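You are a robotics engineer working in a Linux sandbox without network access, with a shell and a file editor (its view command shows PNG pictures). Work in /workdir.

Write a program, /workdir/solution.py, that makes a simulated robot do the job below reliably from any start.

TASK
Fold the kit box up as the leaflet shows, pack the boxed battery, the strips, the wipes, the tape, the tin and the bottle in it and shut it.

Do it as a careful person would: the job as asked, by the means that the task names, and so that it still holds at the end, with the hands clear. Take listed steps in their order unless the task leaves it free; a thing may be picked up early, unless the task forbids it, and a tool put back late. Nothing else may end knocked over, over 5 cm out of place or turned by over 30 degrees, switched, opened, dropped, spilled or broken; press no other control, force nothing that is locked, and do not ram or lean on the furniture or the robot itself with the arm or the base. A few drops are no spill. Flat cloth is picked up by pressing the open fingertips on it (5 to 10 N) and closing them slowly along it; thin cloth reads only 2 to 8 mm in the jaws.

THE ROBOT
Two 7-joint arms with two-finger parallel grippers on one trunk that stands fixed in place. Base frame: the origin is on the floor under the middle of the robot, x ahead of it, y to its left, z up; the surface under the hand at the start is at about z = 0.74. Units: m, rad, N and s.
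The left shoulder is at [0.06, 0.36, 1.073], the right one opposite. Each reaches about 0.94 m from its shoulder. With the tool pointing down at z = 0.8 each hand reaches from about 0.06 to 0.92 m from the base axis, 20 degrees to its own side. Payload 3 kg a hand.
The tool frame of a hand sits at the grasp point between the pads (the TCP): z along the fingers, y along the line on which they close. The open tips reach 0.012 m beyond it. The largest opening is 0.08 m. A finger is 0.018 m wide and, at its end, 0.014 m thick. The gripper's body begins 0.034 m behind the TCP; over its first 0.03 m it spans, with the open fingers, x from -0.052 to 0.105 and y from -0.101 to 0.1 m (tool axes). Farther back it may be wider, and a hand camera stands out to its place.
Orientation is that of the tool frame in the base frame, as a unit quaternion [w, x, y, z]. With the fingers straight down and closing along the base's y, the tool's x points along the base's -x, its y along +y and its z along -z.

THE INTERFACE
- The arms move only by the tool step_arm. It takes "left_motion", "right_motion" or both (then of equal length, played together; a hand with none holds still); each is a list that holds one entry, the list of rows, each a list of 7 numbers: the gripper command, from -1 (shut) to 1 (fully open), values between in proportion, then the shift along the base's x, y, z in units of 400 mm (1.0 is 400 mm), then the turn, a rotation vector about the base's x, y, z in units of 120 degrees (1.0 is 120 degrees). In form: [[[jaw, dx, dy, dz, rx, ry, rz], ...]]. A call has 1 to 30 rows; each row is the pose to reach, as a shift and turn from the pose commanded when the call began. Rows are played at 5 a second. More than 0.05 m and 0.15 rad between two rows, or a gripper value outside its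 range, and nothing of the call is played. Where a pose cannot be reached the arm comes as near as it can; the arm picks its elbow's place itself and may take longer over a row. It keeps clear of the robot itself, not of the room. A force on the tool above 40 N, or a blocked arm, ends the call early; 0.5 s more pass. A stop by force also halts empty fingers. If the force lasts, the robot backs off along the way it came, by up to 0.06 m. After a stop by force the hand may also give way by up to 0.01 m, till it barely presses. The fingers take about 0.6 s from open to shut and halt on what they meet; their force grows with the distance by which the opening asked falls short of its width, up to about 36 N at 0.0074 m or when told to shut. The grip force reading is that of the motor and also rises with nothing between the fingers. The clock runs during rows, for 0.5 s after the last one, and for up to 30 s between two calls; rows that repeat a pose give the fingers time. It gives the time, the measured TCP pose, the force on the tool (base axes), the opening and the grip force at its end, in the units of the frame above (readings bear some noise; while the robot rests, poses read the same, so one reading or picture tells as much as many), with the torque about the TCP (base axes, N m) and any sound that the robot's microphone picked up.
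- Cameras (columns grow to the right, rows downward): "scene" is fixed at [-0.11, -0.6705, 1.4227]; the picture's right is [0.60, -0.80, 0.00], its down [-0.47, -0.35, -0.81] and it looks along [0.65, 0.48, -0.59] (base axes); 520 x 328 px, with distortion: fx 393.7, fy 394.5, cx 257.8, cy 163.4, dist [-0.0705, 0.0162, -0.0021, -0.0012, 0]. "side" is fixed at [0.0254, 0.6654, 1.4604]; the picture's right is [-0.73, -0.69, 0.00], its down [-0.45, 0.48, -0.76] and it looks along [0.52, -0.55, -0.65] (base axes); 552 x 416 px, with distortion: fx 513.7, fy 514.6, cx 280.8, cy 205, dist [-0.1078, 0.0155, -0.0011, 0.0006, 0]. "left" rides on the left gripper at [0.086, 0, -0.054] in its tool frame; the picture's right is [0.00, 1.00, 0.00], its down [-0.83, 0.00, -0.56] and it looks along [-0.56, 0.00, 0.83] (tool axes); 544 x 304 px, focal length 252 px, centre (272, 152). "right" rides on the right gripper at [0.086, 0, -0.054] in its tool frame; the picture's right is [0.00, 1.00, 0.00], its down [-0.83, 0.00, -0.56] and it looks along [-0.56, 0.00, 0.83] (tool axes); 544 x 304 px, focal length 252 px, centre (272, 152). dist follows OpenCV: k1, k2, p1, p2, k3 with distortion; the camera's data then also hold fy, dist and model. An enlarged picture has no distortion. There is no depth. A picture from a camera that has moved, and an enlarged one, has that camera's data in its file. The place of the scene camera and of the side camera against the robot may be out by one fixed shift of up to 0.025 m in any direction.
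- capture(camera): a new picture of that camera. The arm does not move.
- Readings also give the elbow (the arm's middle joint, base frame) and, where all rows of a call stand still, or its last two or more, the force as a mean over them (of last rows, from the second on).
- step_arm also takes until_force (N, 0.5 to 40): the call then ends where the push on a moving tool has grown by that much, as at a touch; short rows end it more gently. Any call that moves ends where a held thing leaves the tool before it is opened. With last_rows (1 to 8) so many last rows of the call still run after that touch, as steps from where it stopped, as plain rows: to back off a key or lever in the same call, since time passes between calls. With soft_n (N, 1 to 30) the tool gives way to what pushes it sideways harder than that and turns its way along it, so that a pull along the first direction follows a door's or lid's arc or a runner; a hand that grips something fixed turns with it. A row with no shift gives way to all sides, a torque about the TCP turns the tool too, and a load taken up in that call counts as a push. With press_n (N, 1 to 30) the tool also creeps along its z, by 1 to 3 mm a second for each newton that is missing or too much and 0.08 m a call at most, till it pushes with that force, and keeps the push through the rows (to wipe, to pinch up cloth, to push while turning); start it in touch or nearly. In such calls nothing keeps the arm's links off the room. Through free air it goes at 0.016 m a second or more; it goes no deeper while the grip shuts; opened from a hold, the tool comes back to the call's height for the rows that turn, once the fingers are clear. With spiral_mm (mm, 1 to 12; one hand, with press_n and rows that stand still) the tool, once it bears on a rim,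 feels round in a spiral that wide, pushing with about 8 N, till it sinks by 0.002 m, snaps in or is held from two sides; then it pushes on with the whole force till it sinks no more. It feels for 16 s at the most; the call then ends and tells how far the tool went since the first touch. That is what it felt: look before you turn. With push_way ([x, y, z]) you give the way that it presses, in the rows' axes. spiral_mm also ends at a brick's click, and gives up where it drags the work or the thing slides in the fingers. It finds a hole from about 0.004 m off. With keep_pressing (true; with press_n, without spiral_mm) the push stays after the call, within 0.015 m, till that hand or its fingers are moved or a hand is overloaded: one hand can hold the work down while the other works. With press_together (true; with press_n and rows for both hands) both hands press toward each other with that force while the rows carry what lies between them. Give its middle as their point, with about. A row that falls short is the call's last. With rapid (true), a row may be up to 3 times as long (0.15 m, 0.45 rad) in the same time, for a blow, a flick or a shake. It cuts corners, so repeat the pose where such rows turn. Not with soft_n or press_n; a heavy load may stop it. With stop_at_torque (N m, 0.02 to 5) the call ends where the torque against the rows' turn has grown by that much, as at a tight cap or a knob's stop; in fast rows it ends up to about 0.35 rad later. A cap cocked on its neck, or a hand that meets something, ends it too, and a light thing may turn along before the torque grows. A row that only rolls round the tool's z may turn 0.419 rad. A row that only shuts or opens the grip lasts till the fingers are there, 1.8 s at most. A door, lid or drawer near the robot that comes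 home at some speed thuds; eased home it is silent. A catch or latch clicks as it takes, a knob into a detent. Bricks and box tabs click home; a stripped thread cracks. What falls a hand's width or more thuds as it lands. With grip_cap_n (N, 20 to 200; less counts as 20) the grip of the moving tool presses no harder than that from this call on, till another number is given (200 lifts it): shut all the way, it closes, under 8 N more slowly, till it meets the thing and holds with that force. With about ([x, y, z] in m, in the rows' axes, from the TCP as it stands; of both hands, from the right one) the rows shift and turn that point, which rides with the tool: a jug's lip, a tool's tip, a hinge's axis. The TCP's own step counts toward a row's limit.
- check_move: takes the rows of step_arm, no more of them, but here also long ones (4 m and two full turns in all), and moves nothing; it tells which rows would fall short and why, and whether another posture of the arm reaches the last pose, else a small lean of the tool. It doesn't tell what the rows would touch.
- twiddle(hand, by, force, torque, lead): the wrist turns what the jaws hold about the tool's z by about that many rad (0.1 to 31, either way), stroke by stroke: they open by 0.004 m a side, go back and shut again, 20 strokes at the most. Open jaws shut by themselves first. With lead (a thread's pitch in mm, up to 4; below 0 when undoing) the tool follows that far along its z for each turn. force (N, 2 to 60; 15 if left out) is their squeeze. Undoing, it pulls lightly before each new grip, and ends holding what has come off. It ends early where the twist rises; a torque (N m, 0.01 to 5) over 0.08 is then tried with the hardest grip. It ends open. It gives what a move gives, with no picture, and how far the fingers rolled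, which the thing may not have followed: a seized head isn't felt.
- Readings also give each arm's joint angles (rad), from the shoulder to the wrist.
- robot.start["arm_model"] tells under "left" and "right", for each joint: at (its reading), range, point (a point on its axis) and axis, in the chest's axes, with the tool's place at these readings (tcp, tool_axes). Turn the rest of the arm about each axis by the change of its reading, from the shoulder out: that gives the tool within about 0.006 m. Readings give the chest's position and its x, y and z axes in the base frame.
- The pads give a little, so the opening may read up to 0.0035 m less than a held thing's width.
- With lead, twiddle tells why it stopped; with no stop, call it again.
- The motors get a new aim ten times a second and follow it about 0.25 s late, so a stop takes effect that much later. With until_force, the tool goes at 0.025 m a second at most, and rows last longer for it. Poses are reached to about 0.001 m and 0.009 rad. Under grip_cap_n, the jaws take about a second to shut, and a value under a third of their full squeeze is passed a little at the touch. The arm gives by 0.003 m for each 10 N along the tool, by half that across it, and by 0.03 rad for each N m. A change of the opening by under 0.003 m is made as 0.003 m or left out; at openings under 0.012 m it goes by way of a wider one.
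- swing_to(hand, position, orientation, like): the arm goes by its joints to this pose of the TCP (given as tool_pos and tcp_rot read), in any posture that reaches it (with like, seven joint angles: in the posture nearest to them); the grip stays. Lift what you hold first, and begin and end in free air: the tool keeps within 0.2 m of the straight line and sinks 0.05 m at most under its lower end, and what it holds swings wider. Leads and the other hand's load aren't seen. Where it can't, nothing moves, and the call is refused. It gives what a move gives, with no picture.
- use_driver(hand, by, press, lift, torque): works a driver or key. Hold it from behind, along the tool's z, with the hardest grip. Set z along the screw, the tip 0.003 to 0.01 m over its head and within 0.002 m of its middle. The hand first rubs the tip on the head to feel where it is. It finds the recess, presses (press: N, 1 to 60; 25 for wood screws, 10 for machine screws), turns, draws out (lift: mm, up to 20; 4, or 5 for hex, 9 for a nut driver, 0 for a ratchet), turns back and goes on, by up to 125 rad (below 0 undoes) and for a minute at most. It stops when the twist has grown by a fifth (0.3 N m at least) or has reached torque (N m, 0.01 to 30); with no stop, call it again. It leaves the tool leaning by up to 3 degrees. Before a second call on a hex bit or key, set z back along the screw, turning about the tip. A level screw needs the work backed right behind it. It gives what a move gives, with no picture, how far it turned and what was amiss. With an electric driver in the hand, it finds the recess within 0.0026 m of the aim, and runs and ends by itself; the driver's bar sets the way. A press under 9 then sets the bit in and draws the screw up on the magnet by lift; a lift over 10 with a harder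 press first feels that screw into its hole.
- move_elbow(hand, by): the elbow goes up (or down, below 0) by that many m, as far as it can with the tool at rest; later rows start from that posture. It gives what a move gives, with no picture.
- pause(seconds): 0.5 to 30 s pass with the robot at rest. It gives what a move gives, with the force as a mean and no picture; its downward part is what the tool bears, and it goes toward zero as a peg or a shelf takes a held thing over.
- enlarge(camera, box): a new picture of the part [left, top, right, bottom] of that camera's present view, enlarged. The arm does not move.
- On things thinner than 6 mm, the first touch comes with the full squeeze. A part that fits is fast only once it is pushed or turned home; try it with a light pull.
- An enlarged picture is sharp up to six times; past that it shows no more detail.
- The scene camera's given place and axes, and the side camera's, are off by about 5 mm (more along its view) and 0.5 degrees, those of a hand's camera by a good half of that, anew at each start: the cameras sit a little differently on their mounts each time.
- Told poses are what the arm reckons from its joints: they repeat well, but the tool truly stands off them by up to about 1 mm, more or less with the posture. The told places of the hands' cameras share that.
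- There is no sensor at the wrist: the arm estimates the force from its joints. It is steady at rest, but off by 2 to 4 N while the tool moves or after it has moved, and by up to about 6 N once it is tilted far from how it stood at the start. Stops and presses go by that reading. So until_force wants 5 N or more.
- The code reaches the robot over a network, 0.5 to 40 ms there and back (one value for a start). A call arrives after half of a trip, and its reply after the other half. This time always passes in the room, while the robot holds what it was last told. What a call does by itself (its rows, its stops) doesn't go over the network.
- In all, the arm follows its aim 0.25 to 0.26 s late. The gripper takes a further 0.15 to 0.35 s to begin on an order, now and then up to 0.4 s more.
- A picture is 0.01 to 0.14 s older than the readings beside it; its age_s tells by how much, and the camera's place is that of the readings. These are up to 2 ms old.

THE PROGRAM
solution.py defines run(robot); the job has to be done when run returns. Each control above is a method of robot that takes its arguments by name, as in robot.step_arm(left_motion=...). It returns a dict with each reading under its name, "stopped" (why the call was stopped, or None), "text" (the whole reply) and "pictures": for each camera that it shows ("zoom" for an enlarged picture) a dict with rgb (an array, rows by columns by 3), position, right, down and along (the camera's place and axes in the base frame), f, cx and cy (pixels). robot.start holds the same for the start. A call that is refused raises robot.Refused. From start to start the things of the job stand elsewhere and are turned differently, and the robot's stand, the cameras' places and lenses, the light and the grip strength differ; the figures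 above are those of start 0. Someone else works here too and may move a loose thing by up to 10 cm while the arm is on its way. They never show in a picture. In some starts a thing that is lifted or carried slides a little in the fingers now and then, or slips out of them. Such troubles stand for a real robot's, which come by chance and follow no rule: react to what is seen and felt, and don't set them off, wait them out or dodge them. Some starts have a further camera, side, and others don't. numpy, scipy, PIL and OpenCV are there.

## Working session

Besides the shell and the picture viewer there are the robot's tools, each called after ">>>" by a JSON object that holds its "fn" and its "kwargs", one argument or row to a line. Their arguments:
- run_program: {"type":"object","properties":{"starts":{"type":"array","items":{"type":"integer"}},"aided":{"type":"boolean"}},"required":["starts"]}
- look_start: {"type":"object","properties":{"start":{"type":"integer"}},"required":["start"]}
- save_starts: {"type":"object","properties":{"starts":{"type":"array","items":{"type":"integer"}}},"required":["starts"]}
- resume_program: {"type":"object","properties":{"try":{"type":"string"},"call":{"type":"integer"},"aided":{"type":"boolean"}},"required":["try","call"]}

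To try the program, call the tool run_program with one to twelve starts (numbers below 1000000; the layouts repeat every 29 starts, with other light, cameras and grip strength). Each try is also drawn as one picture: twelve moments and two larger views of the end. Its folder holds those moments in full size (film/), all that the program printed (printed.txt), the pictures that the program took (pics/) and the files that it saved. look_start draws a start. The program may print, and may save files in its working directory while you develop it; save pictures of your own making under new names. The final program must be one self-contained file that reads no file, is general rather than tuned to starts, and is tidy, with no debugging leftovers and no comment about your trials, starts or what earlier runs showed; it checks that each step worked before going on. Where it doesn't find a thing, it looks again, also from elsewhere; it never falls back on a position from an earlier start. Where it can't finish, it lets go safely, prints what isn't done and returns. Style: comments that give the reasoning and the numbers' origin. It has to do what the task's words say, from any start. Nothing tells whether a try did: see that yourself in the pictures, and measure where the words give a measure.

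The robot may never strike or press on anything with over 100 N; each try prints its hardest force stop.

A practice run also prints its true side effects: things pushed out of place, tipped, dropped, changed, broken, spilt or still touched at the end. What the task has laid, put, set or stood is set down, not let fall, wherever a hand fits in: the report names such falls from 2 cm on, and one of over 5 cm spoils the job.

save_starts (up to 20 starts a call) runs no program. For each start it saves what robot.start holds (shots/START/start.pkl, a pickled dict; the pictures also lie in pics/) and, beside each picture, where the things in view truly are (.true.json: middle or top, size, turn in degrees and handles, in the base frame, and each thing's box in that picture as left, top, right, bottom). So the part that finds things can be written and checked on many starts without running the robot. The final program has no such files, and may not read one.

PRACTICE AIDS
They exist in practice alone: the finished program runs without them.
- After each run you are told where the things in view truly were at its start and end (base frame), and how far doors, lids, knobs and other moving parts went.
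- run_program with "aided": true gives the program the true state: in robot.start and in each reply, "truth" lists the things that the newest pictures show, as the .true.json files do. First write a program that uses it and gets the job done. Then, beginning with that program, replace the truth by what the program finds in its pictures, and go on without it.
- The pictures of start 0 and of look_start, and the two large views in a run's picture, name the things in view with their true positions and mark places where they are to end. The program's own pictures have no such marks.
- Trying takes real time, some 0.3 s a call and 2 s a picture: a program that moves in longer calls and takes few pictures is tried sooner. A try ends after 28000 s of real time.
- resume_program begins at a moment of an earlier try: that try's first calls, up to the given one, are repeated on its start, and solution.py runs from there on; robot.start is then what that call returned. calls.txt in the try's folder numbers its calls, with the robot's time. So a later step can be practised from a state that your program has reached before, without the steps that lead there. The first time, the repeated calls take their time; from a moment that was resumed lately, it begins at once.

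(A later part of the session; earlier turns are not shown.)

>>> {"fn": "run_program", "kwargs": {
  "starts": [2101,2102,2103,2104,2105,2106,2107,2108,2109,2110,2111,2112]
}}

```text
start 2101: the program ran to its end; ended at 935 s after 512 calls; force stops 1, the hardest at 40 N; side effects: none; picture: runs/098_start2101/film.png
truly, at the start (base frame, m): kit box middle [0.539, 0.025, 0.741], turned -157.0 degrees; boxed battery middle [0.667, 0.312, 0.748], turned -70.0 degrees; kit box inside top [0.54, 0.023, 0.743], turned -157.0 degrees; strips middle [0.84, -0.238, 0.748], turned -173.0 degrees; wipes middle [0.487, 0.377, 0.749], turned -10.0 degrees; tape middle [0.461, -0.293, 0.75], turned -123.0 degrees; tin middle [0.527, 0.474, 0.749], turned 70.0 degrees; bottle middle [0.608, -0.38, 0.749], turned 107.0 degrees; kit box right lid wing middle [0.517, -0.232, 0.741], turned to 0.0 degrees (shut 90.0, open 0.0); kit box lid middle [0.628, -0.18, 0.741], turned to 0.0 degrees (shut 90.0, open 0.0); kit box right back ear middle [0.464, -0.132, 0.741], turned to 0.0 degrees (shut 90.0, open 0.0); kit box lid flap middle [0.669, -0.277, 0.741], turned to 0.0 degrees (shut 90.0, open 0.0); kit box back wall middle [0.585, -0.08, 0.741], turned to -0.0 degrees (shut 90.0, open 0.0); kit box left front ear middle [0.615, 0.182, 0.741], turned to -0.0 degrees (shut 90.0, open 0.0); kit box inner wall middle [0.472, 0.181, 0.741], turned to -0.0 degrees (shut 90.0, open 0.0); kit box left lid wing middle [0.741, -0.135, 0.741], turned to 0.0 degrees (shut 90.0, open 0.0)
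truly, at the end (base frame, m): kit box middle [0.54, 0.062, 0.741], turned -173.0 degrees; boxed battery middle [0.575, 0.09, 0.751], turned 8.0 degrees; kit box inside top [0.54, 0.061, 0.743], turned -173.0 degrees; strips middle [0.549, 0.023, 0.751], turned -83.0 degrees; wipes middle [0.489, 0.046, 0.752], turned 7.0 degrees; tape middle [0.481, 0.101, 0.753], turned -101.0 degrees; tin middle [0.493, -0.003, 0.752], turned -13.0 degrees; bottle middle [0.603, 0.033, 0.752], turned -82.0 degrees; kit box wall top middle [0.529, 0.148, 0.792], turned to 89.6 degrees (shut 90.0, open 0.0); kit box right front ear middle [0.452, 0.138, 0.767], turned to 89.6 degrees (shut 90.0, open 0.0); kit box lid flap middle [0.53, 0.139, 0.774], turned to 88.3 degrees (shut 90.0, open 0.0); kit box right lid wing middle [0.441, 0.047, 0.774], turned to 96.7 degrees (shut 90.0, open 0.0); kit box front wall middle [0.529, 0.151, 0.767], turned to 89.4 degrees (shut 90.0, open 0.0); kit box inner wall middle [0.53, 0.144, 0.767], turned to 89.6 degrees (shut 90.0, open 0.0); kit box lid middle [0.541, 0.055, 0.793], turned to 91.2 degrees (shut 90.0, open 0.0); kit box right side middle [0.434, 0.049, 0.767], turned to 89.2 degrees (shut 90.0, open 0.0)
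truly, parts that move: kit box right lid wing turns from 90 (shut) to 0 (open) degrees: 0 at the start, -0.1 to 164.5 on the way, 96.7 at the end; kit box lid turns from 90 (shut) to 0 (open) degrees: 0 at the start, -1 to 91.2 on the way, 91.2 at the end; kit box right back ear turns from 90 (shut) to 0 (open) degrees: 0 at the start, -40.9 to 157.8 on the way, 92.1 at the end; kit box lid flap turns from 90 (shut) to 0 (open) degrees: 0 at the start, 0 to 129 on the way, 88.3 at the end; kit box back wall turns from 90 (shut) to 0 (open) degrees: -0 at the start, -0.3 to 90.6 on the way, 87.7 at the end; kit box left front ear turns from 90 (shut) to 0 (open) degrees: -0 at the start, -21.7 to 147.7 on the way, 89.6 at the end; kit box inner wall turns from 90 (shut) to 0 (open) degrees: -0 at the start, -3 to 105.5 on the way, 89.6 at the end; kit box left lid wing turns from 90 (shut) to 0 (open) degrees: 0 at the start, 0 to 159.4 on the way, 93.7 at the end
front, attempt 1: stopped in row 26 (right hand): the force on the tool passed its limit at 40 N (the readings are from after the stop); the commanded pose is now the measured one
lid, attempt 1: the box has moved
The box is folded, packed and shut.

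start 2102: the program ran to its end; ended at 967 s after 513 calls; force stops 0; side effects: none; picture: runs/098_start2102/film.png
truly, at the start (base frame, m): kit box middle [0.49, -0.039, 0.741], turned -156.0 degrees; boxed battery middle [0.624, 0.322, 0.748], turned -1.0 degrees; kit box inside top [0.491, -0.04, 0.743], turned -156.0 degrees; strips middle [0.757, -0.367, 0.748], turned -58.0 degrees; wipes middle [0.736, 0.315, 0.749], turned -80.0 degrees; tape middle [0.402, -0.34, 0.75], turned 12.0 degrees; tin middle [0.464, 0.224, 0.749], turned -71.0 degrees; bottle middle [0.47, -0.441, 0.749], turned 133.0 degrees; kit box lid flap middle [0.622, -0.339, 0.741], turned to 0.0 degrees (shut 90.0, open 0.0); kit box lid middle [0.58, -0.243, 0.741], turned to 0.0 degrees (shut 90.0, open 0.0); kit box right lid wing middle [0.47, -0.295, 0.741], turned to 0.0 degrees (shut 90.0, open 0.0); kit box left lid wing middle [0.692, -0.198, 0.741], turned to 0.0 degrees (shut 90.0, open 0.0); kit box back wall middle [0.536, -0.144, 0.741], turned to -0.0 degrees (shut 90.0, open 0.0); kit box left front ear middle [0.564, 0.119, 0.741], turned to -0.0 degrees (shut 90.0, open 0.0); kit box right back ear middle [0.415, -0.196, 0.741], turned to 0.0 degrees (shut 90.0, open 0.0); kit box left side middle [0.611, 0.014, 0.741], turned to 0.0 degrees (shut 90.0, open 0.0)
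truly, at the end (base frame, m): kit box middle [0.531, 0.0, 0.741], turned -175.0 degrees; boxed battery middle [0.567, 0.029, 0.751], turned 4.0 degrees; kit box inside top [0.531, -0.002, 0.743], turned -175.0 degrees; strips middle [0.539, -0.039, 0.751], turned 95.0 degrees; wipes middle [0.481, -0.01, 0.752], turned 5.0 degrees; tape middle [0.473, 0.043, 0.753], turned 77.0 degrees; tin middle [0.481, -0.06, 0.752], turned -156.0 degrees; bottle middle [0.594, -0.03, 0.752], turned -84.0 degrees; kit box wall top middle [0.524, 0.086, 0.792], turned to 88.0 degrees (shut 90.0, open 0.0); kit box right front ear middle [0.446, 0.08, 0.767], turned to 89.6 degrees (shut 90.0, open 0.0); kit box lid flap middle [0.524, 0.078, 0.773], turned to 88.2 degrees (shut 90.0, open 0.0); kit box right lid wing middle [0.431, -0.011, 0.773], turned to 95.8 degrees (shut 90.0, open 0.0); kit box front wall middle [0.524, 0.089, 0.767], turned to 89.4 degrees (shut 90.0, open 0.0); kit box inner wall middle [0.524, 0.082, 0.767], turned to 91.1 degrees (shut 90.0, open 0.0); kit box lid middle [0.531, -0.007, 0.793], turned to 91.4 degrees (shut 90.0, open 0.0); kit box right side middle [0.424, -0.008, 0.767], turned to 89.2 degrees (shut 90.0, open 0.0)
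truly, parts that move: kit box lid flap turns from 90 (shut) to 0 (open) degrees: 0 at the start, 0 to 127.5 on the way, 88.2 at the end; kit box lid turns from 90 (shut) to 0 (open) degrees: 0 at the start, -0.2 to 91.4 on the way, 91.4 at the end; kit box right lid wing turns from 90 (shut) to 0 (open) degrees: 0 at the start, -0.1 to 163.9 on the way, 95.8 at the end; kit box left lid wing turns from 90 (shut) to 0 (open) degrees: 0 at the start, 0 to 160.3 on the way, 94.3 at the end; kit box back wall turns from 90 (shut) to 0 (open) degrees: -0 at the start, -0.4 to 90.6 on the way, 87.7 at the end; kit box left front ear turns from 90 (shut) to 0 (open) degrees: -0 at the start, -20.5 to 149.4 on the way, 89.6 at the end; kit box right back ear turns from 90 (shut) to 0 (open) degrees: 0 at the start, -39.8 to 158.9 on the way, 92.3 at the end; kit box left side turns from 90 (shut) to 0 (open) degrees: 0 at the start, 0 to 143.6 on the way, 89.1 at the end
battery, attempt 1: stopped in row 2 (left hand): the held thing left the tool; the commanded pose is now the measured one
The box is folded, packed and shut.

start 2103: the program ran to its end; ended at 1069 s after 590 calls; force stops 0; side effects: none; picture: runs/098_start2103/film.png
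truly, at the start (base frame, m): kit box middle [0.5, -0.026, 0.741], turned 166.0 degrees; boxed battery middle [0.379, 0.337, 0.748], turned -161.0 degrees; kit box inside top [0.5, -0.027, 0.743], turned 166.0 degrees; strips middle [0.614, -0.402, 0.748], turned 168.0 degrees; wipes middle [0.56, 0.228, 0.749], turned -9.0 degrees; tape middle [0.387, -0.454, 0.75], turned 77.0 degrees; tin middle [0.445, 0.24, 0.749], turned -26.0 degrees; bottle middle [0.45, -0.582, 0.749], turned -73.0 degrees; kit box left lid wing middle [0.562, -0.275, 0.741], turned to 0.0 degrees (shut 90.0, open 0.0); kit box lid middle [0.445, -0.242, 0.741], turned to 0.0 degrees (shut 90.0, open 0.0); kit box lid flap middle [0.419, -0.343, 0.741], turned to 0.0 degrees (shut 90.0, open 0.0); box leaflet middle [0.788, 0.008, 0.873], turned -91.0 degrees; kit box inner wall middle [0.542, 0.14, 0.741], turned to -0.0 degrees (shut 90.0, open 0.0); kit box left front ear middle [0.656, 0.053, 0.741], turned to -0.0 degrees (shut 90.0, open 0.0); kit box left back ear middle [0.599, -0.168, 0.741], turned to 0.0 degrees (shut 90.0, open 0.0); kit box back wall middle [0.472, -0.136, 0.741], turned to -0.0 degrees (shut 90.0, open 0.0)
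truly, at the end (base frame, m): kit box middle [0.485, 0.092, 0.741], turned 178.0 degrees; boxed battery middle [0.524, 0.118, 0.751], turned 179.0 degrees; kit box inside top [0.485, 0.09, 0.743], turned 178.0 degrees; strips middle [0.489, 0.053, 0.751], turned -92.0 degrees; wipes middle [0.431, 0.089, 0.752], turned 178.0 degrees; tape middle [0.433, 0.143, 0.753], turned 163.0 degrees; tin middle [0.427, 0.04, 0.752], turned 152.0 degrees; bottle middle [0.543, 0.053, 0.752], turned 88.0 degrees; kit box wall top middle [0.488, 0.178, 0.792], turned to 87.7 degrees (shut 90.0, open 0.0); kit box right front ear middle [0.41, 0.18, 0.767], turned to 89.6 degrees (shut 90.0, open 0.0); kit box lid flap middle [0.487, 0.169, 0.774], turned to 88.4 degrees (shut 90.0, open 0.0); kit box right lid wing middle [0.385, 0.092, 0.774], turned to 96.8 degrees (shut 90.0, open 0.0); kit box front wall middle [0.488, 0.181, 0.767], turned to 89.4 degrees (shut 90.0, open 0.0); kit box inner wall middle [0.488, 0.174, 0.767], turned to 91.5 degrees (shut 90.0, open 0.0); kit box lid middle [0.485, 0.085, 0.793], turned to 91.1 degrees (shut 90.0, open 0.0); kit box right side middle [0.378, 0.095, 0.767], turned to 89.2 degrees (shut 90.0, open 0.0)
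truly, parts that move: kit box left lid wing turns from 90 (shut) to 0 (open) degrees: 0 at the start, -0.1 to 160.3 on the way, 94.3 at the end; kit box lid turns from 90 (shut) to 0 (open) degrees: 0 at the start, -0.1 to 91.1 on the way, 91.1 at the end; kit box lid flap turns from 90 (shut) to 0 (open) degrees: 0 at the start, 0 to 128.5 on the way, 88.4 at the end; kit box inner wall turns from 90 (shut) to 0 (open) degrees: -0 at the start, -2.9 to 110.7 on the way, 91.5 at the end; kit box left front ear turns from 90 (shut) to 0 (open) degrees: -0 at the start, -25.8 to 151.5 on the way, 89.6 at the end; kit box left back ear turns from 90 (shut) to 0 (open) degrees: 0 at the start, -10.3 to 154.1 on the way, 91.3 at the end; kit box back wall turns from 90 (shut) to 0 (open) degrees: -0 at the start, -2.3 to 90.7 on the way, 87.7 at the end; kit box right lid wing turns from 90 (shut) to 0 (open) degrees: 0 at the start, -0.1 to 164.6 on the way, 96.8 at the end
The box is folded, packed and shut.

start 2104: the program ran to its end; ended at 933 s after 509 calls; force stops 2, the hardest at 40 N; side effects: none; picture: runs/098_start2104/film.png
truly, at the start (base frame, m): kit box middle [0.593, 0.012, 0.741], turned 180.0 degrees; boxed battery middle [0.48, 0.324, 0.748], turned 20.0 degrees; kit box inside top [0.593, 0.011, 0.743], turned 180.0 degrees; strips middle [0.586, -0.398, 0.748], turned 163.0 degrees; wipes middle [0.604, 0.345, 0.749], turned -67.0 degrees; tape middle [0.477, -0.376, 0.75], turned -120.0 degrees; tin middle [0.77, 0.323, 0.749], turned 167.0 degrees; bottle middle [0.746, -0.332, 0.749], turned 89.0 degrees; kit box right lid wing middle [0.47, -0.213, 0.741], turned to 0.0 degrees (shut 90.0, open 0.0);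 kit box inner wall middle [0.594, 0.183, 0.741], turned to -0.0 degrees (shut 90.0, open 0.0); kit box right back ear middle [0.461, -0.101, 0.741], turned to 0.0 degrees (shut 90.0, open 0.0); kit box wall top middle [0.594, 0.155, 0.741], turned to -0.0 degrees (shut 90.0, open 0.0); kit box lid middle [0.592, -0.211, 0.741], turned to 0.0 degrees (shut 90.0, open 0.0); kit box front wall middle [0.594, 0.127, 0.741], turned to -0.0 degrees (shut 90.0, open 0.0); kit box back wall middle [0.592, -0.102, 0.741], turned to -0.0 degrees (shut 90.0, open 0.0); kit box left front ear middle [0.725, 0.127, 0.741], turned to -0.0 degrees (shut 90.0, open 0.0)
truly, at the end (base frame, m): kit box middle [0.522, 0.065, 0.741], turned -178.0 degrees; boxed battery middle [0.561, 0.092, 0.751], turned 2.0 degrees; kit box inside top [0.523, 0.063, 0.743], turned -178.0 degrees; strips middle [0.529, 0.025, 0.751], turned -88.0 degrees; wipes middle [0.469, 0.058, 0.752], turned 2.0 degrees; tape middle [0.468, 0.109, 0.753], turned -27.0 degrees; tin middle [0.469, 0.005, 0.752], turned 79.0 degrees; bottle middle [0.584, 0.027, 0.752], turned 95.0 degrees; kit box wall top middle [0.52, 0.151, 0.792], turned to 89.3 degrees (shut 90.0, open 0.0); kit box right front ear middle [0.442, 0.148, 0.767], turned to 89.6 degrees (shut 90.0, open 0.0); kit box lid flap middle [0.52, 0.143, 0.772], turned to 88.0 degrees (shut 90.0, open 0.0); kit box right lid wing middle [0.423, 0.059, 0.773], turned to 95.7 degrees (shut 90.0, open 0.0); kit box front wall middle [0.52, 0.154, 0.767], turned to 89.4 degrees (shut 90.0, open 0.0); kit box inner wall middle [0.52, 0.147, 0.767], turned to 89.9 degrees (shut 90.0, open 0.0); kit box lid middle [0.523, 0.058, 0.792], turned to 91.6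 degrees (shut 90.0, open 0.0); kit box right side middle [0.416, 0.062, 0.767], turned to 89.2 degrees (shut 90.0, open 0.0)
truly, parts that move: kit box right lid wing turns from 90 (shut) to 0 (open) degrees: 0 at the start, -0.1 to 162.7 on the way, 95.7 at the end; kit box inner wall turns from 90 (shut) to 0 (open) degrees: -0 at the start, -3.2 to 109.1 on the way, 89.9 at the end; kit box right back ear turns from 90 (shut) to 0 (open) degrees: 0 at the start, -17.6 to 158.9 on the way, 92.7 at the end; kit box wall top turns from 90 (shut) to 0 (open) degrees: -0 at the start, -0.3 to 97.8 on the way, 89.3 at the end; kit box lid turns from 90 (shut) to 0 (open) degrees: 0 at the start, -0.1 to 91.6 on the way, 91.6 at the end; kit box front wall turns from 90 (shut) to 0 (open) degrees: -0 at the start, -0.1 to 90.9 on the way, 89.4 at the end; kit box back wall turns from 90 (shut) to 0 (open) degrees: -0 at the start, -0.4 to 90.7 on the way, 87.8 at the end; kit box left front ear turns from 90 (shut) to 0 (open) degrees: -0 at the start, -24.9 to 150 on the way, 89.6 at the end
far wing, attempt 1: the far wing did not come up
The box is folded, packed and shut.

start 2105: the program ran to its end; ended at 956 s after 523 calls; force stops 0; side effects: none; picture: runs/098_start2105/film.png
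truly, at the start (base frame, m): kit box middle [0.572, -0.02, 0.741], turned -154.0 degrees; boxed battery middle [0.485, 0.414, 0.748], turned -77.0 degrees; kit box inside top [0.572, -0.022, 0.743], turned -154.0 degrees; strips middle [0.617, -0.448, 0.748], turned -88.0 degrees; wipes middle [0.542, 0.275, 0.749], turned -88.0 degrees; tape middle [0.511, -0.484, 0.75], turned -149.0 degrees; tin middle [0.7, 0.37, 0.749], turned 148.0 degrees; bottle middle [0.862, -0.392, 0.749], turned 41.0 degrees; kit box left front ear middle [0.641, 0.14, 0.741], turned to -0.0 degrees (shut 90.0, open 0.0); kit box right lid wing middle [0.56, -0.277, 0.741], turned to 0.0 degrees (shut 90.0, open 0.0); kit box lid middle [0.668, -0.222, 0.741], turned to 0.0 degrees (shut 90.0, open 0.0); kit box inner wall middle [0.498, 0.133, 0.741], turned to -0.0 degrees (shut 90.0, open 0.0); kit box right back ear middle [0.502, -0.18, 0.741], turned to 0.0 degrees (shut 90.0, open 0.0); kit box wall top middle [0.51, 0.108, 0.741], turned to -0.0 degrees (shut 90.0, open 0.0); kit box back wall middle [0.621, -0.124, 0.741], turned to -0.0 degrees (shut 90.0, open 0.0); kit box front wall middle [0.522, 0.083, 0.741], turned to -0.0 degrees (shut 90.0, open 0.0)
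truly, at the end (base frame, m): kit box middle [0.538, 0.116, 0.741], turned -179.0 degrees; boxed battery middle [0.575, 0.141, 0.751], turned 2.0 degrees; kit box inside top [0.538, 0.114, 0.743], turned -179.0 degrees; strips middle [0.543, 0.074, 0.751], turned 91.0 degrees; wipes middle [0.483, 0.109, 0.752], turned 2.0 degrees; tape middle [0.482, 0.162, 0.753], turned -57.0 degrees; bottle middle [0.597, 0.079, 0.752], turned 91.0 degrees; kit box wall top middle [0.537, 0.202, 0.792], turned to 88.8 degrees (shut 90.0, open 0.0); kit box right front ear middle [0.459, 0.2, 0.767], turned to 89.6 degrees (shut 90.0, open 0.0); kit box lid flap middle [0.537, 0.194, 0.773], turned to 88.0 degrees (shut 90.0, open 0.0); kit box right lid wing middle [0.438, 0.111, 0.773], turned to 96.5 degrees (shut 90.0, open 0.0); kit box front wall middle [0.537, 0.205, 0.767], turned to 89.4 degrees (shut 90.0, open 0.0); kit box inner wall middle [0.537, 0.198, 0.767], turned to 90.4 degrees (shut 90.0, open 0.0); kit box lid middle [0.538, 0.109, 0.793], turned to 91.6 degrees (shut 90.0, open 0.0); kit box right side middle [0.431, 0.114, 0.767], turned to 89.3 degrees (shut 90.0, open 0.0); kit box right back ear middle [0.46, 0.029, 0.767], turned to 90.8 degrees (shut 90.0, open 0.0)
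truly, parts that move: kit box left front ear turns from 90 (shut) to 0 (open) degrees: -0 at the start, -22.3 to 150.1 on the way, 89.6 at the end; kit box right lid wing turns from 90 (shut) to 0 (open) degrees: 0 at the start, 0 to 164.2 on the way, 96.5 at the end; kit box lid turns from 90 (shut) to 0 (open) degrees: 0 at the start, -0.7 to 91.6 on the way, 91.6 at the end; kit box inner wall turns from 90 (shut) to 0 (open) degrees: -0 at the start, -1.6 to 109 on the way, 90.4 at the end; kit box right back ear turns from 90 (shut) to 0 (open) degrees: 0 at the start, -40.1 to 158.7 on the way, 90.8 at the end; kit box wall top turns from 90 (shut) to 0 (open) degrees: -0 at the start, -0.3 to 98 on the way, 88.8 at the end; kit box back wall turns from 90 (shut) to 0 (open) degrees: -0 at the start, -0.5 to 90.6 on the way, 87.6 at the end; kit box front wall turns from 90 (shut) to 0 (open) degrees: -0 at the start, -0.9 to 90.8 on the way, 89.4 at the end
far side, attempt 1: out of reach
The box is folded, packed and shut.

start 2106: the program ran to its end; ended at 886 s after 472 calls; force stops 0; side effects: none; picture: runs/098_start2106/film.png
truly, at the start (base frame, m): kit box middle [0.449, 0.016, 0.741], turned 174.0 degrees; boxed battery middle [0.364, 0.314, 0.748], turned 171.0 degrees; kit box inside top [0.449, 0.014, 0.743], turned 174.0 degrees; strips middle [0.695, -0.348, 0.748], turned 64.0 degrees; wipes middle [0.497, 0.313, 0.749], turned -29.0 degrees; tape middle [0.602, -0.372, 0.75], turned -111.0 degrees; tin middle [0.602, 0.235, 0.749], turned 112.0 degrees; bottle middle [0.31, -0.384, 0.749], turned 39.0 degrees; kit box left lid wing middle [0.545, -0.222, 0.741], turned to 0.0 degrees (shut 90.0, open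 0.0); kit box inner wall middle [0.467, 0.186, 0.741], turned to -0.0 degrees (shut 90.0, open 0.0); kit box wall top middle [0.464, 0.158, 0.741], turned to -0.0 degrees (shut 90.0, open 0.0); kit box front wall middle [0.461, 0.13, 0.741], turned to -0.0 degrees (shut 90.0, open 0.0); box leaflet middle [0.782, -0.075, 0.873], turned -92.0 degrees; kit box left back ear middle [0.567, -0.111, 0.741], turned to 0.0 degrees (shut 90.0, open 0.0); kit box left front ear middle [0.592, 0.116, 0.741], turned to -0.0 degrees (shut 90.0, open 0.0); kit box lid middle [0.425, -0.206, 0.741], turned to 0.0 degrees (shut 90.0, open 0.0)
truly, at the end (base frame, m): kit box middle [0.456, 0.044, 0.741], turned -176.0 degrees; boxed battery middle [0.493, 0.069, 0.751], turned -178.0 degrees; kit box inside top [0.456, 0.043, 0.743], turned -176.0 degrees; tape middle [0.398, 0.088, 0.753], turned -17.0 degrees; bottle middle [0.516, 0.009, 0.752], turned 95.0 degrees; kit box wall top middle [0.45, 0.13, 0.792], turned to 89.0 degrees (shut 90.0, open 0.0); kit box right front ear middle [0.373, 0.125, 0.767], turned to 89.6 degrees (shut 90.0, open 0.0); kit box lid flap middle [0.451, 0.122, 0.774], turned to 88.4 degrees (shut 90.0, open 0.0); kit box right lid wing middle [0.356, 0.035, 0.774], turned to 96.1 degrees (shut 90.0, open 0.0); kit box front wall middle [0.45, 0.133, 0.767], turned to 89.4 degrees (shut 90.0, open 0.0); kit box inner wall middle [0.451, 0.126, 0.767], turned to 90.2 degrees (shut 90.0, open 0.0); kit box lid middle [0.456, 0.037, 0.793], turned to 91.2 degrees (shut 90.0, open 0.0); kit box right side middle [0.349, 0.038, 0.767], turned to 89.2 degrees (shut 90.0, open 0.0); kit box right back ear middle [0.382, -0.045, 0.767], turned to 92.0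 degrees (shut 90.0, open 0.0); kit box back wall middle [0.461, -0.046, 0.767], turned to 87.7 degrees (shut 90.0, open 0.0); kit box left front ear middle [0.528, 0.135, 0.767], turned to 89.6 degrees (shut 90.0, open 0.0)
truly, parts that move: kit box left lid wing turns from 90 (shut) to 0 (open) degrees: 0 at the start, 0 to 159.9 on the way, 94 at the end; kit box inner wall turns from 90 (shut) to 0 (open) degrees: -0 at the start, -1.1 to 107.9 on the way, 90.2 at the end; kit box wall top turns from 90 (shut) to 0 (open) degrees: -0 at the start, -0.3 to 97.5 on the way, 89 at the end; kit box front wall turns from 90 (shut) to 0 (open) degrees: -0 at the start, -1.3 to 92 on the way, 89.4 at the end; kit box left back ear turns from 90 (shut) to 0 (open) degrees: 0 at the start, -5.2 to 157.3 on the way, 91.9 at the end; kit box left front ear turns from 90 (shut) to 0 (open) degrees: -0 at the start, -18.2 to 149.2 on the way, 89.6 at the end; kit box lid turns from 90 (shut) to 0 (open) degrees: 0 at the start, -0.9 to 91.2 on the way, 91.2 at the end; kit box lid flap turns from 90 (shut) to 0 (open) degrees: 0 at the start, 0 to 128 on the way, 88.4 at the end
The box is folded, packed and shut.

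start 2107: the program ran to its end; ended at 916 s after 487 calls; force stops 1, the hardest at 40 N; side effects: none; picture: runs/098_start2107/film.png
truly, at the start (base frame, m): kit box middle [0.551, 0.086, 0.741], turned -167.0 degrees; boxed battery middle [0.523, 0.422, 0.748], turned 29.0 degrees; kit box inside top [0.551, 0.085, 0.743], turned -167.0 degrees; strips middle [0.524, -0.382, 0.748], turned -125.0 degrees; wipes middle [0.676, 0.393, 0.749], turned -82.0 degrees; tape middle [0.519, -0.493, 0.75], turned 114.0 degrees; tin middle [0.387, 0.369, 0.749], turned -28.0 degrees; bottle middle [0.709, -0.324, 0.749], turned 89.0 degrees; kit box inner wall middle [0.512, 0.252, 0.741], turned to -0.0 degrees (shut 90.0, open 0.0); kit box wall top middle [0.518, 0.225, 0.741], turned to -0.0 degrees (shut 90.0, open 0.0); kit box front wall middle [0.524, 0.198, 0.741], turned to -0.0 degrees (shut 90.0, open 0.0); kit box right front ear middle [0.396, 0.168, 0.741], turned to -0.0 degrees (shut 90.0, open 0.0); kit box lid flap middle [0.626, -0.233, 0.741], turned to 0.0 degrees (shut 90.0, open 0.0); kit box left front ear middle [0.652, 0.228, 0.741], turned to -0.0 degrees (shut 90.0, open 0.0); kit box lid middle [0.602, -0.131, 0.741], turned to 0.0 degrees (shut 90.0, open 0.0); kit box right side middle [0.422, 0.056, 0.741], turned to 0.0 degrees (shut 90.0, open 0.0)
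truly, at the end (base frame, m): kit box middle [0.514, 0.049, 0.741], turned -178.0 degrees; kit box inside top [0.514, 0.048, 0.743], turned -178.0 degrees; wipes middle [0.461, 0.043, 0.752], turned 2.0 degrees; tape middle [0.459, 0.095, 0.753], turned -154.0 degrees; kit box wall top middle [0.512, 0.135, 0.792], turned to 89.2 degrees (shut 90.0, open 0.0); kit box right front ear middle [0.434, 0.133, 0.767], turned to 89.6 degrees (shut 90.0, open 0.0); kit box lid flap middle [0.512, 0.127, 0.773], turned to 88.1 degrees (shut 90.0, open 0.0); kit box right lid wing middle [0.414, 0.043, 0.773], turned to 95.1 degrees (shut 90.0, open 0.0); kit box front wall middle [0.512, 0.139, 0.767], turned to 89.4 degrees (shut 90.0, open 0.0); kit box inner wall middle [0.512, 0.132, 0.767], turned to 89.9 degrees (shut 90.0, open 0.0); kit box lid middle [0.515, 0.042, 0.793], turned to 91.5 degrees (shut 90.0, open 0.0); kit box right side middle [0.408, 0.046, 0.767], turned to 89.2 degrees (shut 90.0, open 0.0); kit box right back ear middle [0.438, -0.038, 0.767], turned to 91.8 degrees (shut 90.0, open 0.0); kit box back wall middle [0.517, -0.041, 0.767], turned to 87.7 degrees (shut 90.0, open 0.0); kit box left front ear middle [0.589, 0.138, 0.767], turned to 89.6 degrees (shut 90.0, open 0.0); kit box left lid wing middle [0.615, 0.049, 0.773], turned to 93.9 degrees (shut 90.0, open 0.0)
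truly, parts that move: kit box inner wall turns from 90 (shut) to 0 (open) degrees: -0 at the start, -2.9 to 107.3 on the way, 89.9 at the end; kit box wall top turns from 90 (shut) to 0 (open) degrees: -0 at the start, -0.3 to 97.7 on the way, 89.2 at the end; kit box front wall turns from 90 (shut) to 0 (open) degrees: -0 at the start, -0.5 to 91.4 on the way, 89.4 at the end; kit box right front ear turns from 90 (shut) to 0 (open) degrees: -0 at the start, -15 to 149.7 on the way, 89.6 at the end; kit box lid flap turns from 90 (shut) to 0 (open) degrees: 0 at the start, 0 to 127.8 on the way, 88.1 at the end; kit box left front ear turns from 90 (shut) to 0 (open) degrees: -0 at the start, -20.6 to 148.9 on the way, 89.6 at the end; kit box lid turns from 90 (shut) to 0 (open) degrees: 0 at the start, -0.7 to 91.5 on the way, 91.5 at the end; kit box right side turns from 90 (shut) to 0 (open) degrees: 0 at the start, 0 to 148.2 on the way, 89.2 at the end
The box is folded, packed and shut.

start 2108: the program ran to its end; ended at 902 s after 490 calls; force stops 0; side effects: none; picture: runs/098_start2108/film.png
truly, at the start (base frame, m): kit box middle [0.523, 0.017, 0.741], turned -171.0 degrees; boxed battery middle [0.409, 0.316, 0.748], turned 124.0 degrees; kit box inside top [0.523, 0.015, 0.743], turned -171.0 degrees; strips middle [0.534, -0.42, 0.748], turned 76.0 degrees; wipes middle [0.623, 0.318, 0.749], turned 34.0 degrees; tape middle [0.384, -0.314, 0.75], turned -172.0 degrees; tin middle [0.521, 0.334, 0.749], turned 56.0 degrees; bottle middle [0.439, -0.364, 0.749], turned 90.0 degrees; kit box lid middle [0.558, -0.204, 0.741], turned to 0.0 degrees (shut 90.0, open 0.0); kit box right lid wing middle [0.439, -0.226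, 0.741], turned to 0.0 degrees (shut 90.0, open 0.0); kit box lid flap middle [0.574, -0.307, 0.741], turned to 0.0 degrees (shut 90.0, open 0.0); kit box back wall middle [0.541, -0.096, 0.741], turned to -0.0 degrees (shut 90.0, open 0.0); kit box right back ear middle [0.411, -0.116, 0.741], turned to 0.0 degrees (shut 90.0, open 0.0); kit box wall top middle [0.501, 0.158, 0.741], turned to -0.0 degrees (shut 90.0, open 0.0); kit box front wall middle [0.505, 0.13, 0.741], turned to -0.0 degrees (shut 90.0, open 0.0); kit box inner wall middle [0.496, 0.185, 0.741], turned to -0.0 degrees (shut 90.0, open 0.0)
truly, at the end (base frame, m): kit box middle [0.512, 0.048, 0.741], turned -179.0 degrees; boxed battery middle [0.552, 0.073, 0.751], turned -180.0 degrees; kit box inside top [0.512, 0.046, 0.743], turned -179.0 degrees; strips middle [0.518, 0.007, 0.751], turned 91.0 degrees; wipes middle [0.461, 0.041, 0.752], turned 1.0 degrees; tape middle [0.458, 0.093, 0.753], turned -95.0 degrees; tin middle [0.458, -0.01, 0.752], turned -32.0 degrees; bottle middle [0.573, 0.011, 0.752], turned -90.0 degrees; kit box wall top middle [0.511, 0.134, 0.792], turned to 89.3 degrees (shut 90.0, open 0.0); kit box right front ear middle [0.433, 0.133, 0.767], turned to 89.6 degrees (shut 90.0, open 0.0); kit box lid flap middle [0.511, 0.126, 0.773], turned to 88.1 degrees (shut 90.0, open 0.0); kit box right lid wing middle [0.412, 0.043, 0.773], turned to 95.6 degrees (shut 90.0, open 0.0); kit box front wall middle [0.51, 0.137, 0.767], turned to 89.4 degrees (shut 90.0, open 0.0); kit box inner wall middle [0.511, 0.13, 0.767], turned to 89.9 degrees (shut 90.0, open 0.0); kit box lid middle [0.512, 0.041, 0.793], turned to 91.5 degrees (shut 90.0, open 0.0); kit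 box right side middle [0.405, 0.046, 0.767], turned to 89.2 degrees (shut 90.0, open 0.0)
truly, parts that move: kit box lid turns from 90 (shut) to 0 (open) degrees: 0 at the start, -0.9 to 91.5 on the way, 91.5 at the end; kit box right lid wing turns from 90 (shut) to 0 (open) degrees: 0 at the start, 0 to 162.5 on the way, 95.6 at the end; kit box lid flap turns from 90 (shut) to 0 (open) degrees: 0 at the start, 0 to 128.9 on the way, 88.1 at the end; kit box back wall turns from 90 (shut) to 0 (open) degrees: -0 at the start, -0.3 to 90.6 on the way, 87.7 at the end; kit box right back ear turns from 90 (shut) to 0 (open) degrees: 0 at the start, -31 to 157.3 on the way, 91.9 at the end; kit box wall top turns from 90 (shut) to 0 (open) degrees: -0 at the start, -0.3 to 98 on the way, 89.3 at the end; kit box front wall turns from 90 (shut) to 0 (open) degrees: -0 at the start, -0.5 to 91.3 on the way, 89.4 at the end; kit box inner wall turns from 90 (shut) to 0 (open) degrees: -0 at the start, -2.9 to 108.7 on the way, 89.9 at the end
The box is folded, packed and shut.

start 2109: the program ran to its end; ended at 1113 s after 607 calls; force stops 2, the hardest at 40 N; side effects: none; picture: runs/098_start2109/film.png
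truly, at the start (base frame, m): kit box middle [0.62, -0.004, 0.741], turned -161.0 degrees; boxed battery middle [0.462, 0.497, 0.748], turned -86.0 degrees; kit box inside top [0.62, -0.006, 0.743], turned -161.0 degrees; strips middle [0.452, -0.364, 0.748], turned 74.0 degrees; wipes middle [0.754, 0.346, 0.749], turned 163.0 degrees; tape middle [0.669, -0.462, 0.75], turned 81.0 degrees; tin middle [0.573, 0.367, 0.749], turned -37.0 degrees; bottle middle [0.481, -0.251, 0.749], turned -62.0 degrees; kit box inner wall middle [0.564, 0.157, 0.741], turned to -0.0 degrees (shut 90.0, open 0.0); kit box right back ear middle [0.533, -0.155, 0.741], turned to 0.0 degrees (shut 90.0, open 0.0); kit box right lid wing middle [0.579, -0.258, 0.741], turned to 0.0 degrees (shut 90.0, open 0.0); kit box wall top middle [0.573, 0.131, 0.741], turned to -0.0 degrees (shut 90.0, open 0.0); kit box left front ear middle [0.706, 0.147, 0.741], turned to -0.0 degrees (shut 90.0, open 0.0); kit box front wall middle [0.582, 0.104, 0.741], turned to -0.0 degrees (shut 90.0, open 0.0); kit box right side middle [0.495, -0.047, 0.741], turned to 0.0 degrees (shut 90.0, open 0.0); kit box lid middle [0.693, -0.215, 0.741], turned to 0.0 degrees (shut 90.0, open 0.0)
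truly, at the end (base frame, m): kit box middle [0.615, 0.073, 0.741], turned -177.0 degrees; boxed battery middle [0.655, 0.099, 0.751], turned 3.0 degrees; strips middle [0.62, 0.034, 0.751], turned 93.0 degrees; tape middle [0.557, 0.117, 0.753], turned 174.0 degrees; bottle middle [0.676, 0.037, 0.752], turned 93.0 degrees; kit box wall top middle [0.61, 0.159, 0.792], turned to 88.6 degrees (shut 90.0, open 0.0); kit box right front ear middle [0.533, 0.155, 0.767], turned to 89.6 degrees (shut 90.0, open 0.0); kit box lid flap middle [0.611, 0.151, 0.773], turned to 88.1 degrees (shut 90.0, open 0.0); kit box right lid wing middle [0.515, 0.065, 0.773], turned to 96.6 degrees (shut 90.0, open 0.0); kit box front wall middle [0.61, 0.162, 0.767], turned to 89.4 degrees (shut 90.0, open 0.0); kit box inner wall middle [0.61, 0.155, 0.767], turned to 90.6 degrees (shut 90.0, open 0.0); kit box lid middle [0.615, 0.066, 0.793], turned to 91.5 degrees (shut 90.0, open 0.0); kit box right side middle [0.508, 0.068, 0.767], turned to 89.3 degrees (shut 90.0, open 0.0); kit box right back ear middle [0.54, -0.015, 0.767], turned to 92.3 degrees (shut 90.0, open 0.0); kit box back wall middle [0.619, -0.017, 0.767], turned to 87.7 degrees (shut 90.0, open 0.0); kit box left lid wing middle [0.715, 0.075, 0.773], turned to 94.1 degrees (shut 90.0, open 0.0)
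truly, parts that move: kit box inner wall turns from 90 (shut) to 0 (open) degrees: -0 at the start, -3.2 to 108.9 on the way, 90.6 at the end; kit box right back ear turns from 90 (shut) to 0 (open) degrees: 0 at the start, -40.7 to 160.5 on the way, 92.3 at the end; kit box right lid wing turns from 90 (shut) to 0 (open) degrees: 0 at the start, -0.1 to 164.1 on the way, 96.6 at the end; kit box wall top turns from 90 (shut) to 0 (open) degrees: -0 at the start, -0.2 to 97.6 on the way, 88.6 at the end; kit box left front ear turns from 90 (shut) to 0 (open) degrees: -0 at the start, -23.9 to 150 on the way, 89.6 at the end; kit box front wall turns from 90 (shut) to 0 (open) degrees: -0 at the start, -1.4 to 91.6 on the way, 89.4 at the end; kit box right side turns from 90 (shut) to 0 (open) degrees: 0 at the start, -0.1 to 149.8 on the way, 89.3 at the end; kit box lid turns from 90 (shut) to 0 (open) degrees: 0 at the start, -3.7 to 91.5 on the way, 91.5 at the end
far wing, attempt 1: the far wing did not come up
far wing, attempt 2: out of reach
bottle, attempt 1: the box has moved
bottle, attempt 2: the back wall has been knocked down
The box is folded, packed and shut.

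start 2110: the program ran to its end; ended at 981 s after 527 calls; force stops 0; side effects: none; picture: runs/098_start2110/film.png
truly, at the start (base frame, m): kit box middle [0.55, 0.13, 0.741], turned 142.0 degrees; boxed battery middle [0.643, 0.358, 0.748], turned -24.0 degrees; kit box inside top [0.549, 0.129, 0.743], turned 142.0 degrees; strips middle [0.551, -0.254, 0.748], turned -170.0 degrees; wipes middle [0.849, 0.234, 0.749], turned 141.0 degrees; tape middle [0.504, -0.382, 0.75], turned -46.0 degrees; tin middle [0.811, 0.398, 0.749], turned 88.0 degrees; bottle middle [0.473, -0.239, 0.749], turned -91.0 degrees; kit box left lid wing middle [0.506, -0.123, 0.741], turned to 0.0 degrees (shut 90.0, open 0.0); kit box right front ear middle [0.516, 0.302, 0.741], turned to 0.0 degrees (shut 90.0, open 0.0); kit box front wall middle [0.62, 0.221, 0.741], turned to -0.0 degrees (shut 90.0, open 0.0); kit box wall top middle [0.637, 0.243, 0.741], turned to -0.0 degrees (shut 90.0, open 0.0); kit box right side middle [0.446, 0.211, 0.741], turned to 0.0 degrees (shut 90.0, open 0.0); kit box inner wall middle [0.654, 0.265, 0.741], turned to -0.0 degrees (shut 90.0, open 0.0); kit box left back ear middle [0.584, -0.04, 0.741], turned to 0.0 degrees (shut 90.0, open 0.0); box leaflet middle [0.88, -0.089, 0.873], turned -102.0 degrees
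truly, at the end (base frame, m): kit box middle [0.509, 0.147, 0.741], turned -178.0 degrees; boxed battery middle [0.55, 0.176, 0.751], turned 2.0 degrees; kit box inside top [0.509, 0.146, 0.743], turned -178.0 degrees; strips middle [0.515, 0.106, 0.751], turned -88.0 degrees; wipes middle [0.459, 0.141, 0.752], turned -177.0 degrees; tape middle [0.453, 0.19, 0.753], turned 47.0 degrees; tin middle [0.457, 0.089, 0.752], turned 1.0 degrees; bottle middle [0.57, 0.112, 0.752], turned -89.0 degrees; kit box wall top middle [0.506, 0.233, 0.792], turned to 89.4 degrees (shut 90.0, open 0.0); kit box right front ear middle [0.428, 0.231, 0.767], turned to 89.6 degrees (shut 90.0, open 0.0); kit box lid flap middle [0.506, 0.225, 0.772], turned to 87.7 degrees (shut 90.0, open 0.0); kit box front wall middle [0.506, 0.237, 0.767], turned to 89.4 degrees (shut 90.0, open 0.0); kit box right lid wing middle [0.409, 0.14, 0.773], turned to 96.9 degrees (shut 90.0, open 0.0); kit box inner wall middle [0.506, 0.23, 0.767], turned to 89.8 degrees (shut 90.0, open 0.0); kit box lid middle [0.509, 0.14, 0.792], turned to 92.0 degrees (shut 90.0, open 0.0); kit box right side middle [0.402, 0.144, 0.767], turned to 89.3 degrees (shut 90.0, open 0.0)
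truly, parts that move: kit box left lid wing turns from 90 (shut) to 0 (open) degrees: 0 at the start, 0 to 160 on the way, 94.2 at the end; kit box right front ear turns from 90 (shut) to 0 (open) degrees: 0 at the start, -35.6 to 152.2 on the way, 89.6 at the end; kit box front wall turns from 90 (shut) to 0 (open) degrees: -0 at the start, -0.2 to 90.6 on the way, 89.4 at the end; kit box wall top turns from 90 (shut) to 0 (open) degrees: -0 at the start, -0.3 to 97.4 on the way, 89.4 at the end; kit box right side turns from 90 (shut) to 0 (open) degrees: 0 at the start, 0 to 148.6 on the way, 89.3 at the end; kit box inner wall turns from 90 (shut) to 0 (open) degrees: -0 at the start, -1.5 to 108 on the way, 89.8 at the end; kit box left back ear turns from 90 (shut) to 0 (open) degrees: 0 at the start, -9.8 to 155.6 on the way, 91.6 at the end; kit box right back ear turns from 90 (shut) to 0 (open) degrees: 0 at the start, -16.1 to 160.8 on the way, 91.9 at the end
The box is folded, packed and shut.

start 2111: the program ran to its end; ended at 923 s after 490 calls; force stops 0; side effects: none; picture: runs/098_start2111/film.png
truly, at the start (base frame, m): kit box middle [0.485, 0.023, 0.741], turned 159.0 degrees; boxed battery middle [0.574, 0.259, 0.748], turned 175.0 degrees; kit box inside top [0.485, 0.021, 0.743], turned 159.0 degrees; strips middle [0.489, -0.477, 0.748], turned -64.0 degrees; wipes middle [0.554, 0.38, 0.749], turned 107.0 degrees; tape middle [0.358, -0.352, 0.75], turned -18.0 degrees; tin middle [0.339, 0.232, 0.749], turned -165.0 degrees; bottle middle [0.615, -0.427, 0.749], turned 113.0 degrees; box leaflet middle [0.813, 0.04, 0.873], turned -101.0 degrees; kit box left front ear middle [0.649, 0.083, 0.741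], turned to -0.0 degrees (shut 90.0, open 0.0); kit box inner wall middle [0.547, 0.182, 0.741], turned to -0.0 degrees (shut 90.0, open 0.0); kit box wall top middle [0.537, 0.156, 0.741], turned to -0.0 degrees (shut 90.0, open 0.0); kit box front wall middle [0.527, 0.13, 0.741], turned to -0.0 degrees (shut 90.0, open 0.0); kit box left side middle [0.608, -0.025, 0.741], turned to 0.0 degrees (shut 90.0, open 0.0); kit box left lid wing middle [0.517, -0.232, 0.741], turned to 0.0 degrees (shut 90.0, open 0.0); kit box right front ear middle [0.404, 0.178, 0.741], turned to -0.0 degrees (shut 90.0, open 0.0)
truly, at the end (base frame, m): kit box middle [0.477, 0.024, 0.741], turned -172.0 degrees; boxed battery middle [0.51, 0.056, 0.751], turned -172.0 degrees; kit box inside top [0.477, 0.023, 0.743], turned -172.0 degrees; strips middle [0.488, -0.014, 0.751], turned 99.0 degrees; wipes middle [0.425, 0.011, 0.752], turned -171.0 degrees; tape middle [0.416, 0.063, 0.753], turned 66.0 degrees; tin middle [0.43, -0.038, 0.752], turned 114.0 degrees; bottle middle [0.542, -0.001, 0.752], turned -80.0 degrees; kit box wall top middle [0.465, 0.11, 0.792], turned to 87.9 degrees (shut 90.0, open 0.0); kit box right front ear middle [0.388, 0.098, 0.767], turned to 89.6 degrees (shut 90.0, open 0.0); kit box lid flap middle [0.466, 0.101, 0.772], turned to 87.8 degrees (shut 90.0, open 0.0); kit box right lid wing middle [0.379, 0.007, 0.773], turned to 96.9 degrees (shut 90.0, open 0.0); kit box front wall middle [0.464, 0.113, 0.767], turned to 89.4 degrees (shut 90.0, open 0.0); kit box inner wall middle [0.465, 0.106, 0.767], turned to 91.3 degrees (shut 90.0, open 0.0); kit box right side middle [0.371, 0.009, 0.767], turned to 89.3 degrees (shut 90.0, open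 0.0); kit box lid middle [0.478, 0.018, 0.792], turned to 91.8 degrees (shut 90.0, open 0.0)
truly, parts that move: kit box left front ear turns from 90 (shut) to 0 (open) degrees: -0 at the start, -23.4 to 150.9 on the way, 89.6 at the end; kit box inner wall turns from 90 (shut) to 0 (open) degrees: -0 at the start, -2.8 to 108.5 on the way, 91.3 at the end; kit box wall top turns from 90 (shut) to 0 (open) degrees: -0 at the start, -0.3 to 97.9 on the way, 87.9 at the end; kit box front wall turns from 90 (shut) to 0 (open) degrees: -0 at the start, -0.8 to 91.1 on the way, 89.4 at the end; kit box left side turns from 90 (shut) to 0 (open) degrees: 0 at the start, 0 to 144.7 on the way, 89.1 at the end; kit box left lid wing turns from 90 (shut) to 0 (open) degrees: 0 at the start, 0 to 160.1 on the way, 94.2 at the end; kit box right front ear turns from 90 (shut) to 0 (open) degrees: -0 at the start, -41.3 to 151.3 on the way, 89.6 at the end; kit box lid flap turns from 90 (shut) to 0 (open) degrees: 0 at the start, 0 to 129.1 on the way, 87.8 at the end
The box is folded, packed and shut.

start 2112: the program ran to its end; ended at 985 s after 540 calls; force stops 0; side effects: none; picture: runs/098_start2112/film.png
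truly, at the start (base frame, m): kit box middle [0.54, -0.055, 0.741], turned 178.0 degrees; boxed battery middle [0.885, 0.107, 0.748], turned 117.0 degrees; kit box inside top [0.54, -0.057, 0.743], turned 178.0 degrees; strips middle [0.638, -0.566, 0.748], turned -31.0 degrees; wipes middle [0.61, 0.209, 0.749], turned 32.0 degrees; tape middle [0.536, -0.47, 0.75], turned 71.0 degrees; tin middle [0.479, 0.349, 0.749], turned 94.0 degrees; bottle middle [0.418, -0.393, 0.749], turned -64.0 degrees; kit box front wall middle [0.545, 0.059, 0.741], turned to -0.0 degrees (shut 90.0, open 0.0); kit box right front ear middle [0.413, 0.065, 0.741], turned to -0.0 degrees (shut 90.0, open 0.0); kit box wall top middle [0.546, 0.087, 0.741], turned to -0.0 degrees (shut 90.0, open 0.0); kit box inner wall middle [0.547, 0.115, 0.741], turned to -0.0 degrees (shut 90.0, open 0.0); kit box right side middle [0.408, -0.05, 0.741], turned to 0.0 degrees (shut 90.0, open 0.0); kit box lid flap middle [0.526, -0.383, 0.741], turned to 0.0 degrees (shut 90.0, open 0.0); kit box right lid wing middle [0.409, -0.277, 0.741], turned to 0.0 degrees (shut 90.0, open 0.0); kit box left front ear middle [0.676, 0.054, 0.741], turned to -0.0 degrees (shut 90.0, open 0.0)
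truly, at the end (base frame, m): kit box middle [0.514, 0.047, 0.741], turned -178.0 degrees; boxed battery middle [0.552, 0.072, 0.751], turned -179.0 degrees; kit box inside top [0.514, 0.045, 0.743], turned -178.0 degrees; strips middle [0.519, 0.007, 0.751], turned 91.0 degrees; wipes middle [0.462, 0.038, 0.752], turned 1.0 degrees; tape middle [0.459, 0.091, 0.753], turned 169.0 degrees; tin middle [0.461, -0.012, 0.752], turned 5.0 degrees; bottle middle [0.575, 0.01, 0.752], turned -88.0 degrees; kit box wall top middle [0.511, 0.133, 0.792], turned to 89.1 degrees (shut 90.0, open 0.0); kit box right front ear middle [0.434, 0.13, 0.767], turned to 89.6 degrees (shut 90.0, open 0.0); kit box lid flap middle [0.511, 0.125, 0.772], turned to 87.9 degrees (shut 90.0, open 0.0); kit box right lid wing middle [0.414, 0.041, 0.773], turned to 95.6 degrees (shut 90.0, open 0.0); kit box front wall middle [0.511, 0.136, 0.767], turned to 89.4 degrees (shut 90.0, open 0.0); kit box inner wall middle [0.511, 0.129, 0.767], turned to 90.1 degrees (shut 90.0, open 0.0); kit box lid middle [0.514, 0.04, 0.792], turned to 91.7 degrees (shut 90.0, open 0.0); kit box right side middle [0.407, 0.044, 0.767], turned to 89.2 degrees (shut 90.0, open 0.0)
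truly, parts that move: kit box front wall turns from 90 (shut) to 0 (open) degrees: -0 at the start, -0.1 to 90.9 on the way, 89.4 at the end; kit box right front ear turns from 90 (shut) to 0 (open) degrees: -0 at the start, -34.6 to 151.9 on the way, 89.6 at the end; kit box wall top turns from 90 (shut) to 0 (open) degrees: -0 at the start, -0.3 to 97.9 on the way, 89.1 at the end; kit box inner wall turns from 90 (shut) to 0 (open) degrees: -0 at the start, -3 to 108.2 on the way, 90.1 at the end; kit box right side turns from 90 (shut) to 0 (open) degrees: 0 at the start, 0 to 148.3 on the way, 89.2 at the end; kit box lid flap turns from 90 (shut) to 0 (open) degrees: 0 at the start, 0 to 128.4 on the way, 87.9 at the end; kit box right lid wing turns from 90 (shut) to 0 (open) degrees: 0 at the start, -0.1 to 162.6 on the way, 95.6 at the end; kit box left front ear turns from 90 (shut) to 0 (open) degrees: -0 at the start, -22.2 to 148.5 on the way, 89.6 at the end
The box is folded, packed and shut.
```

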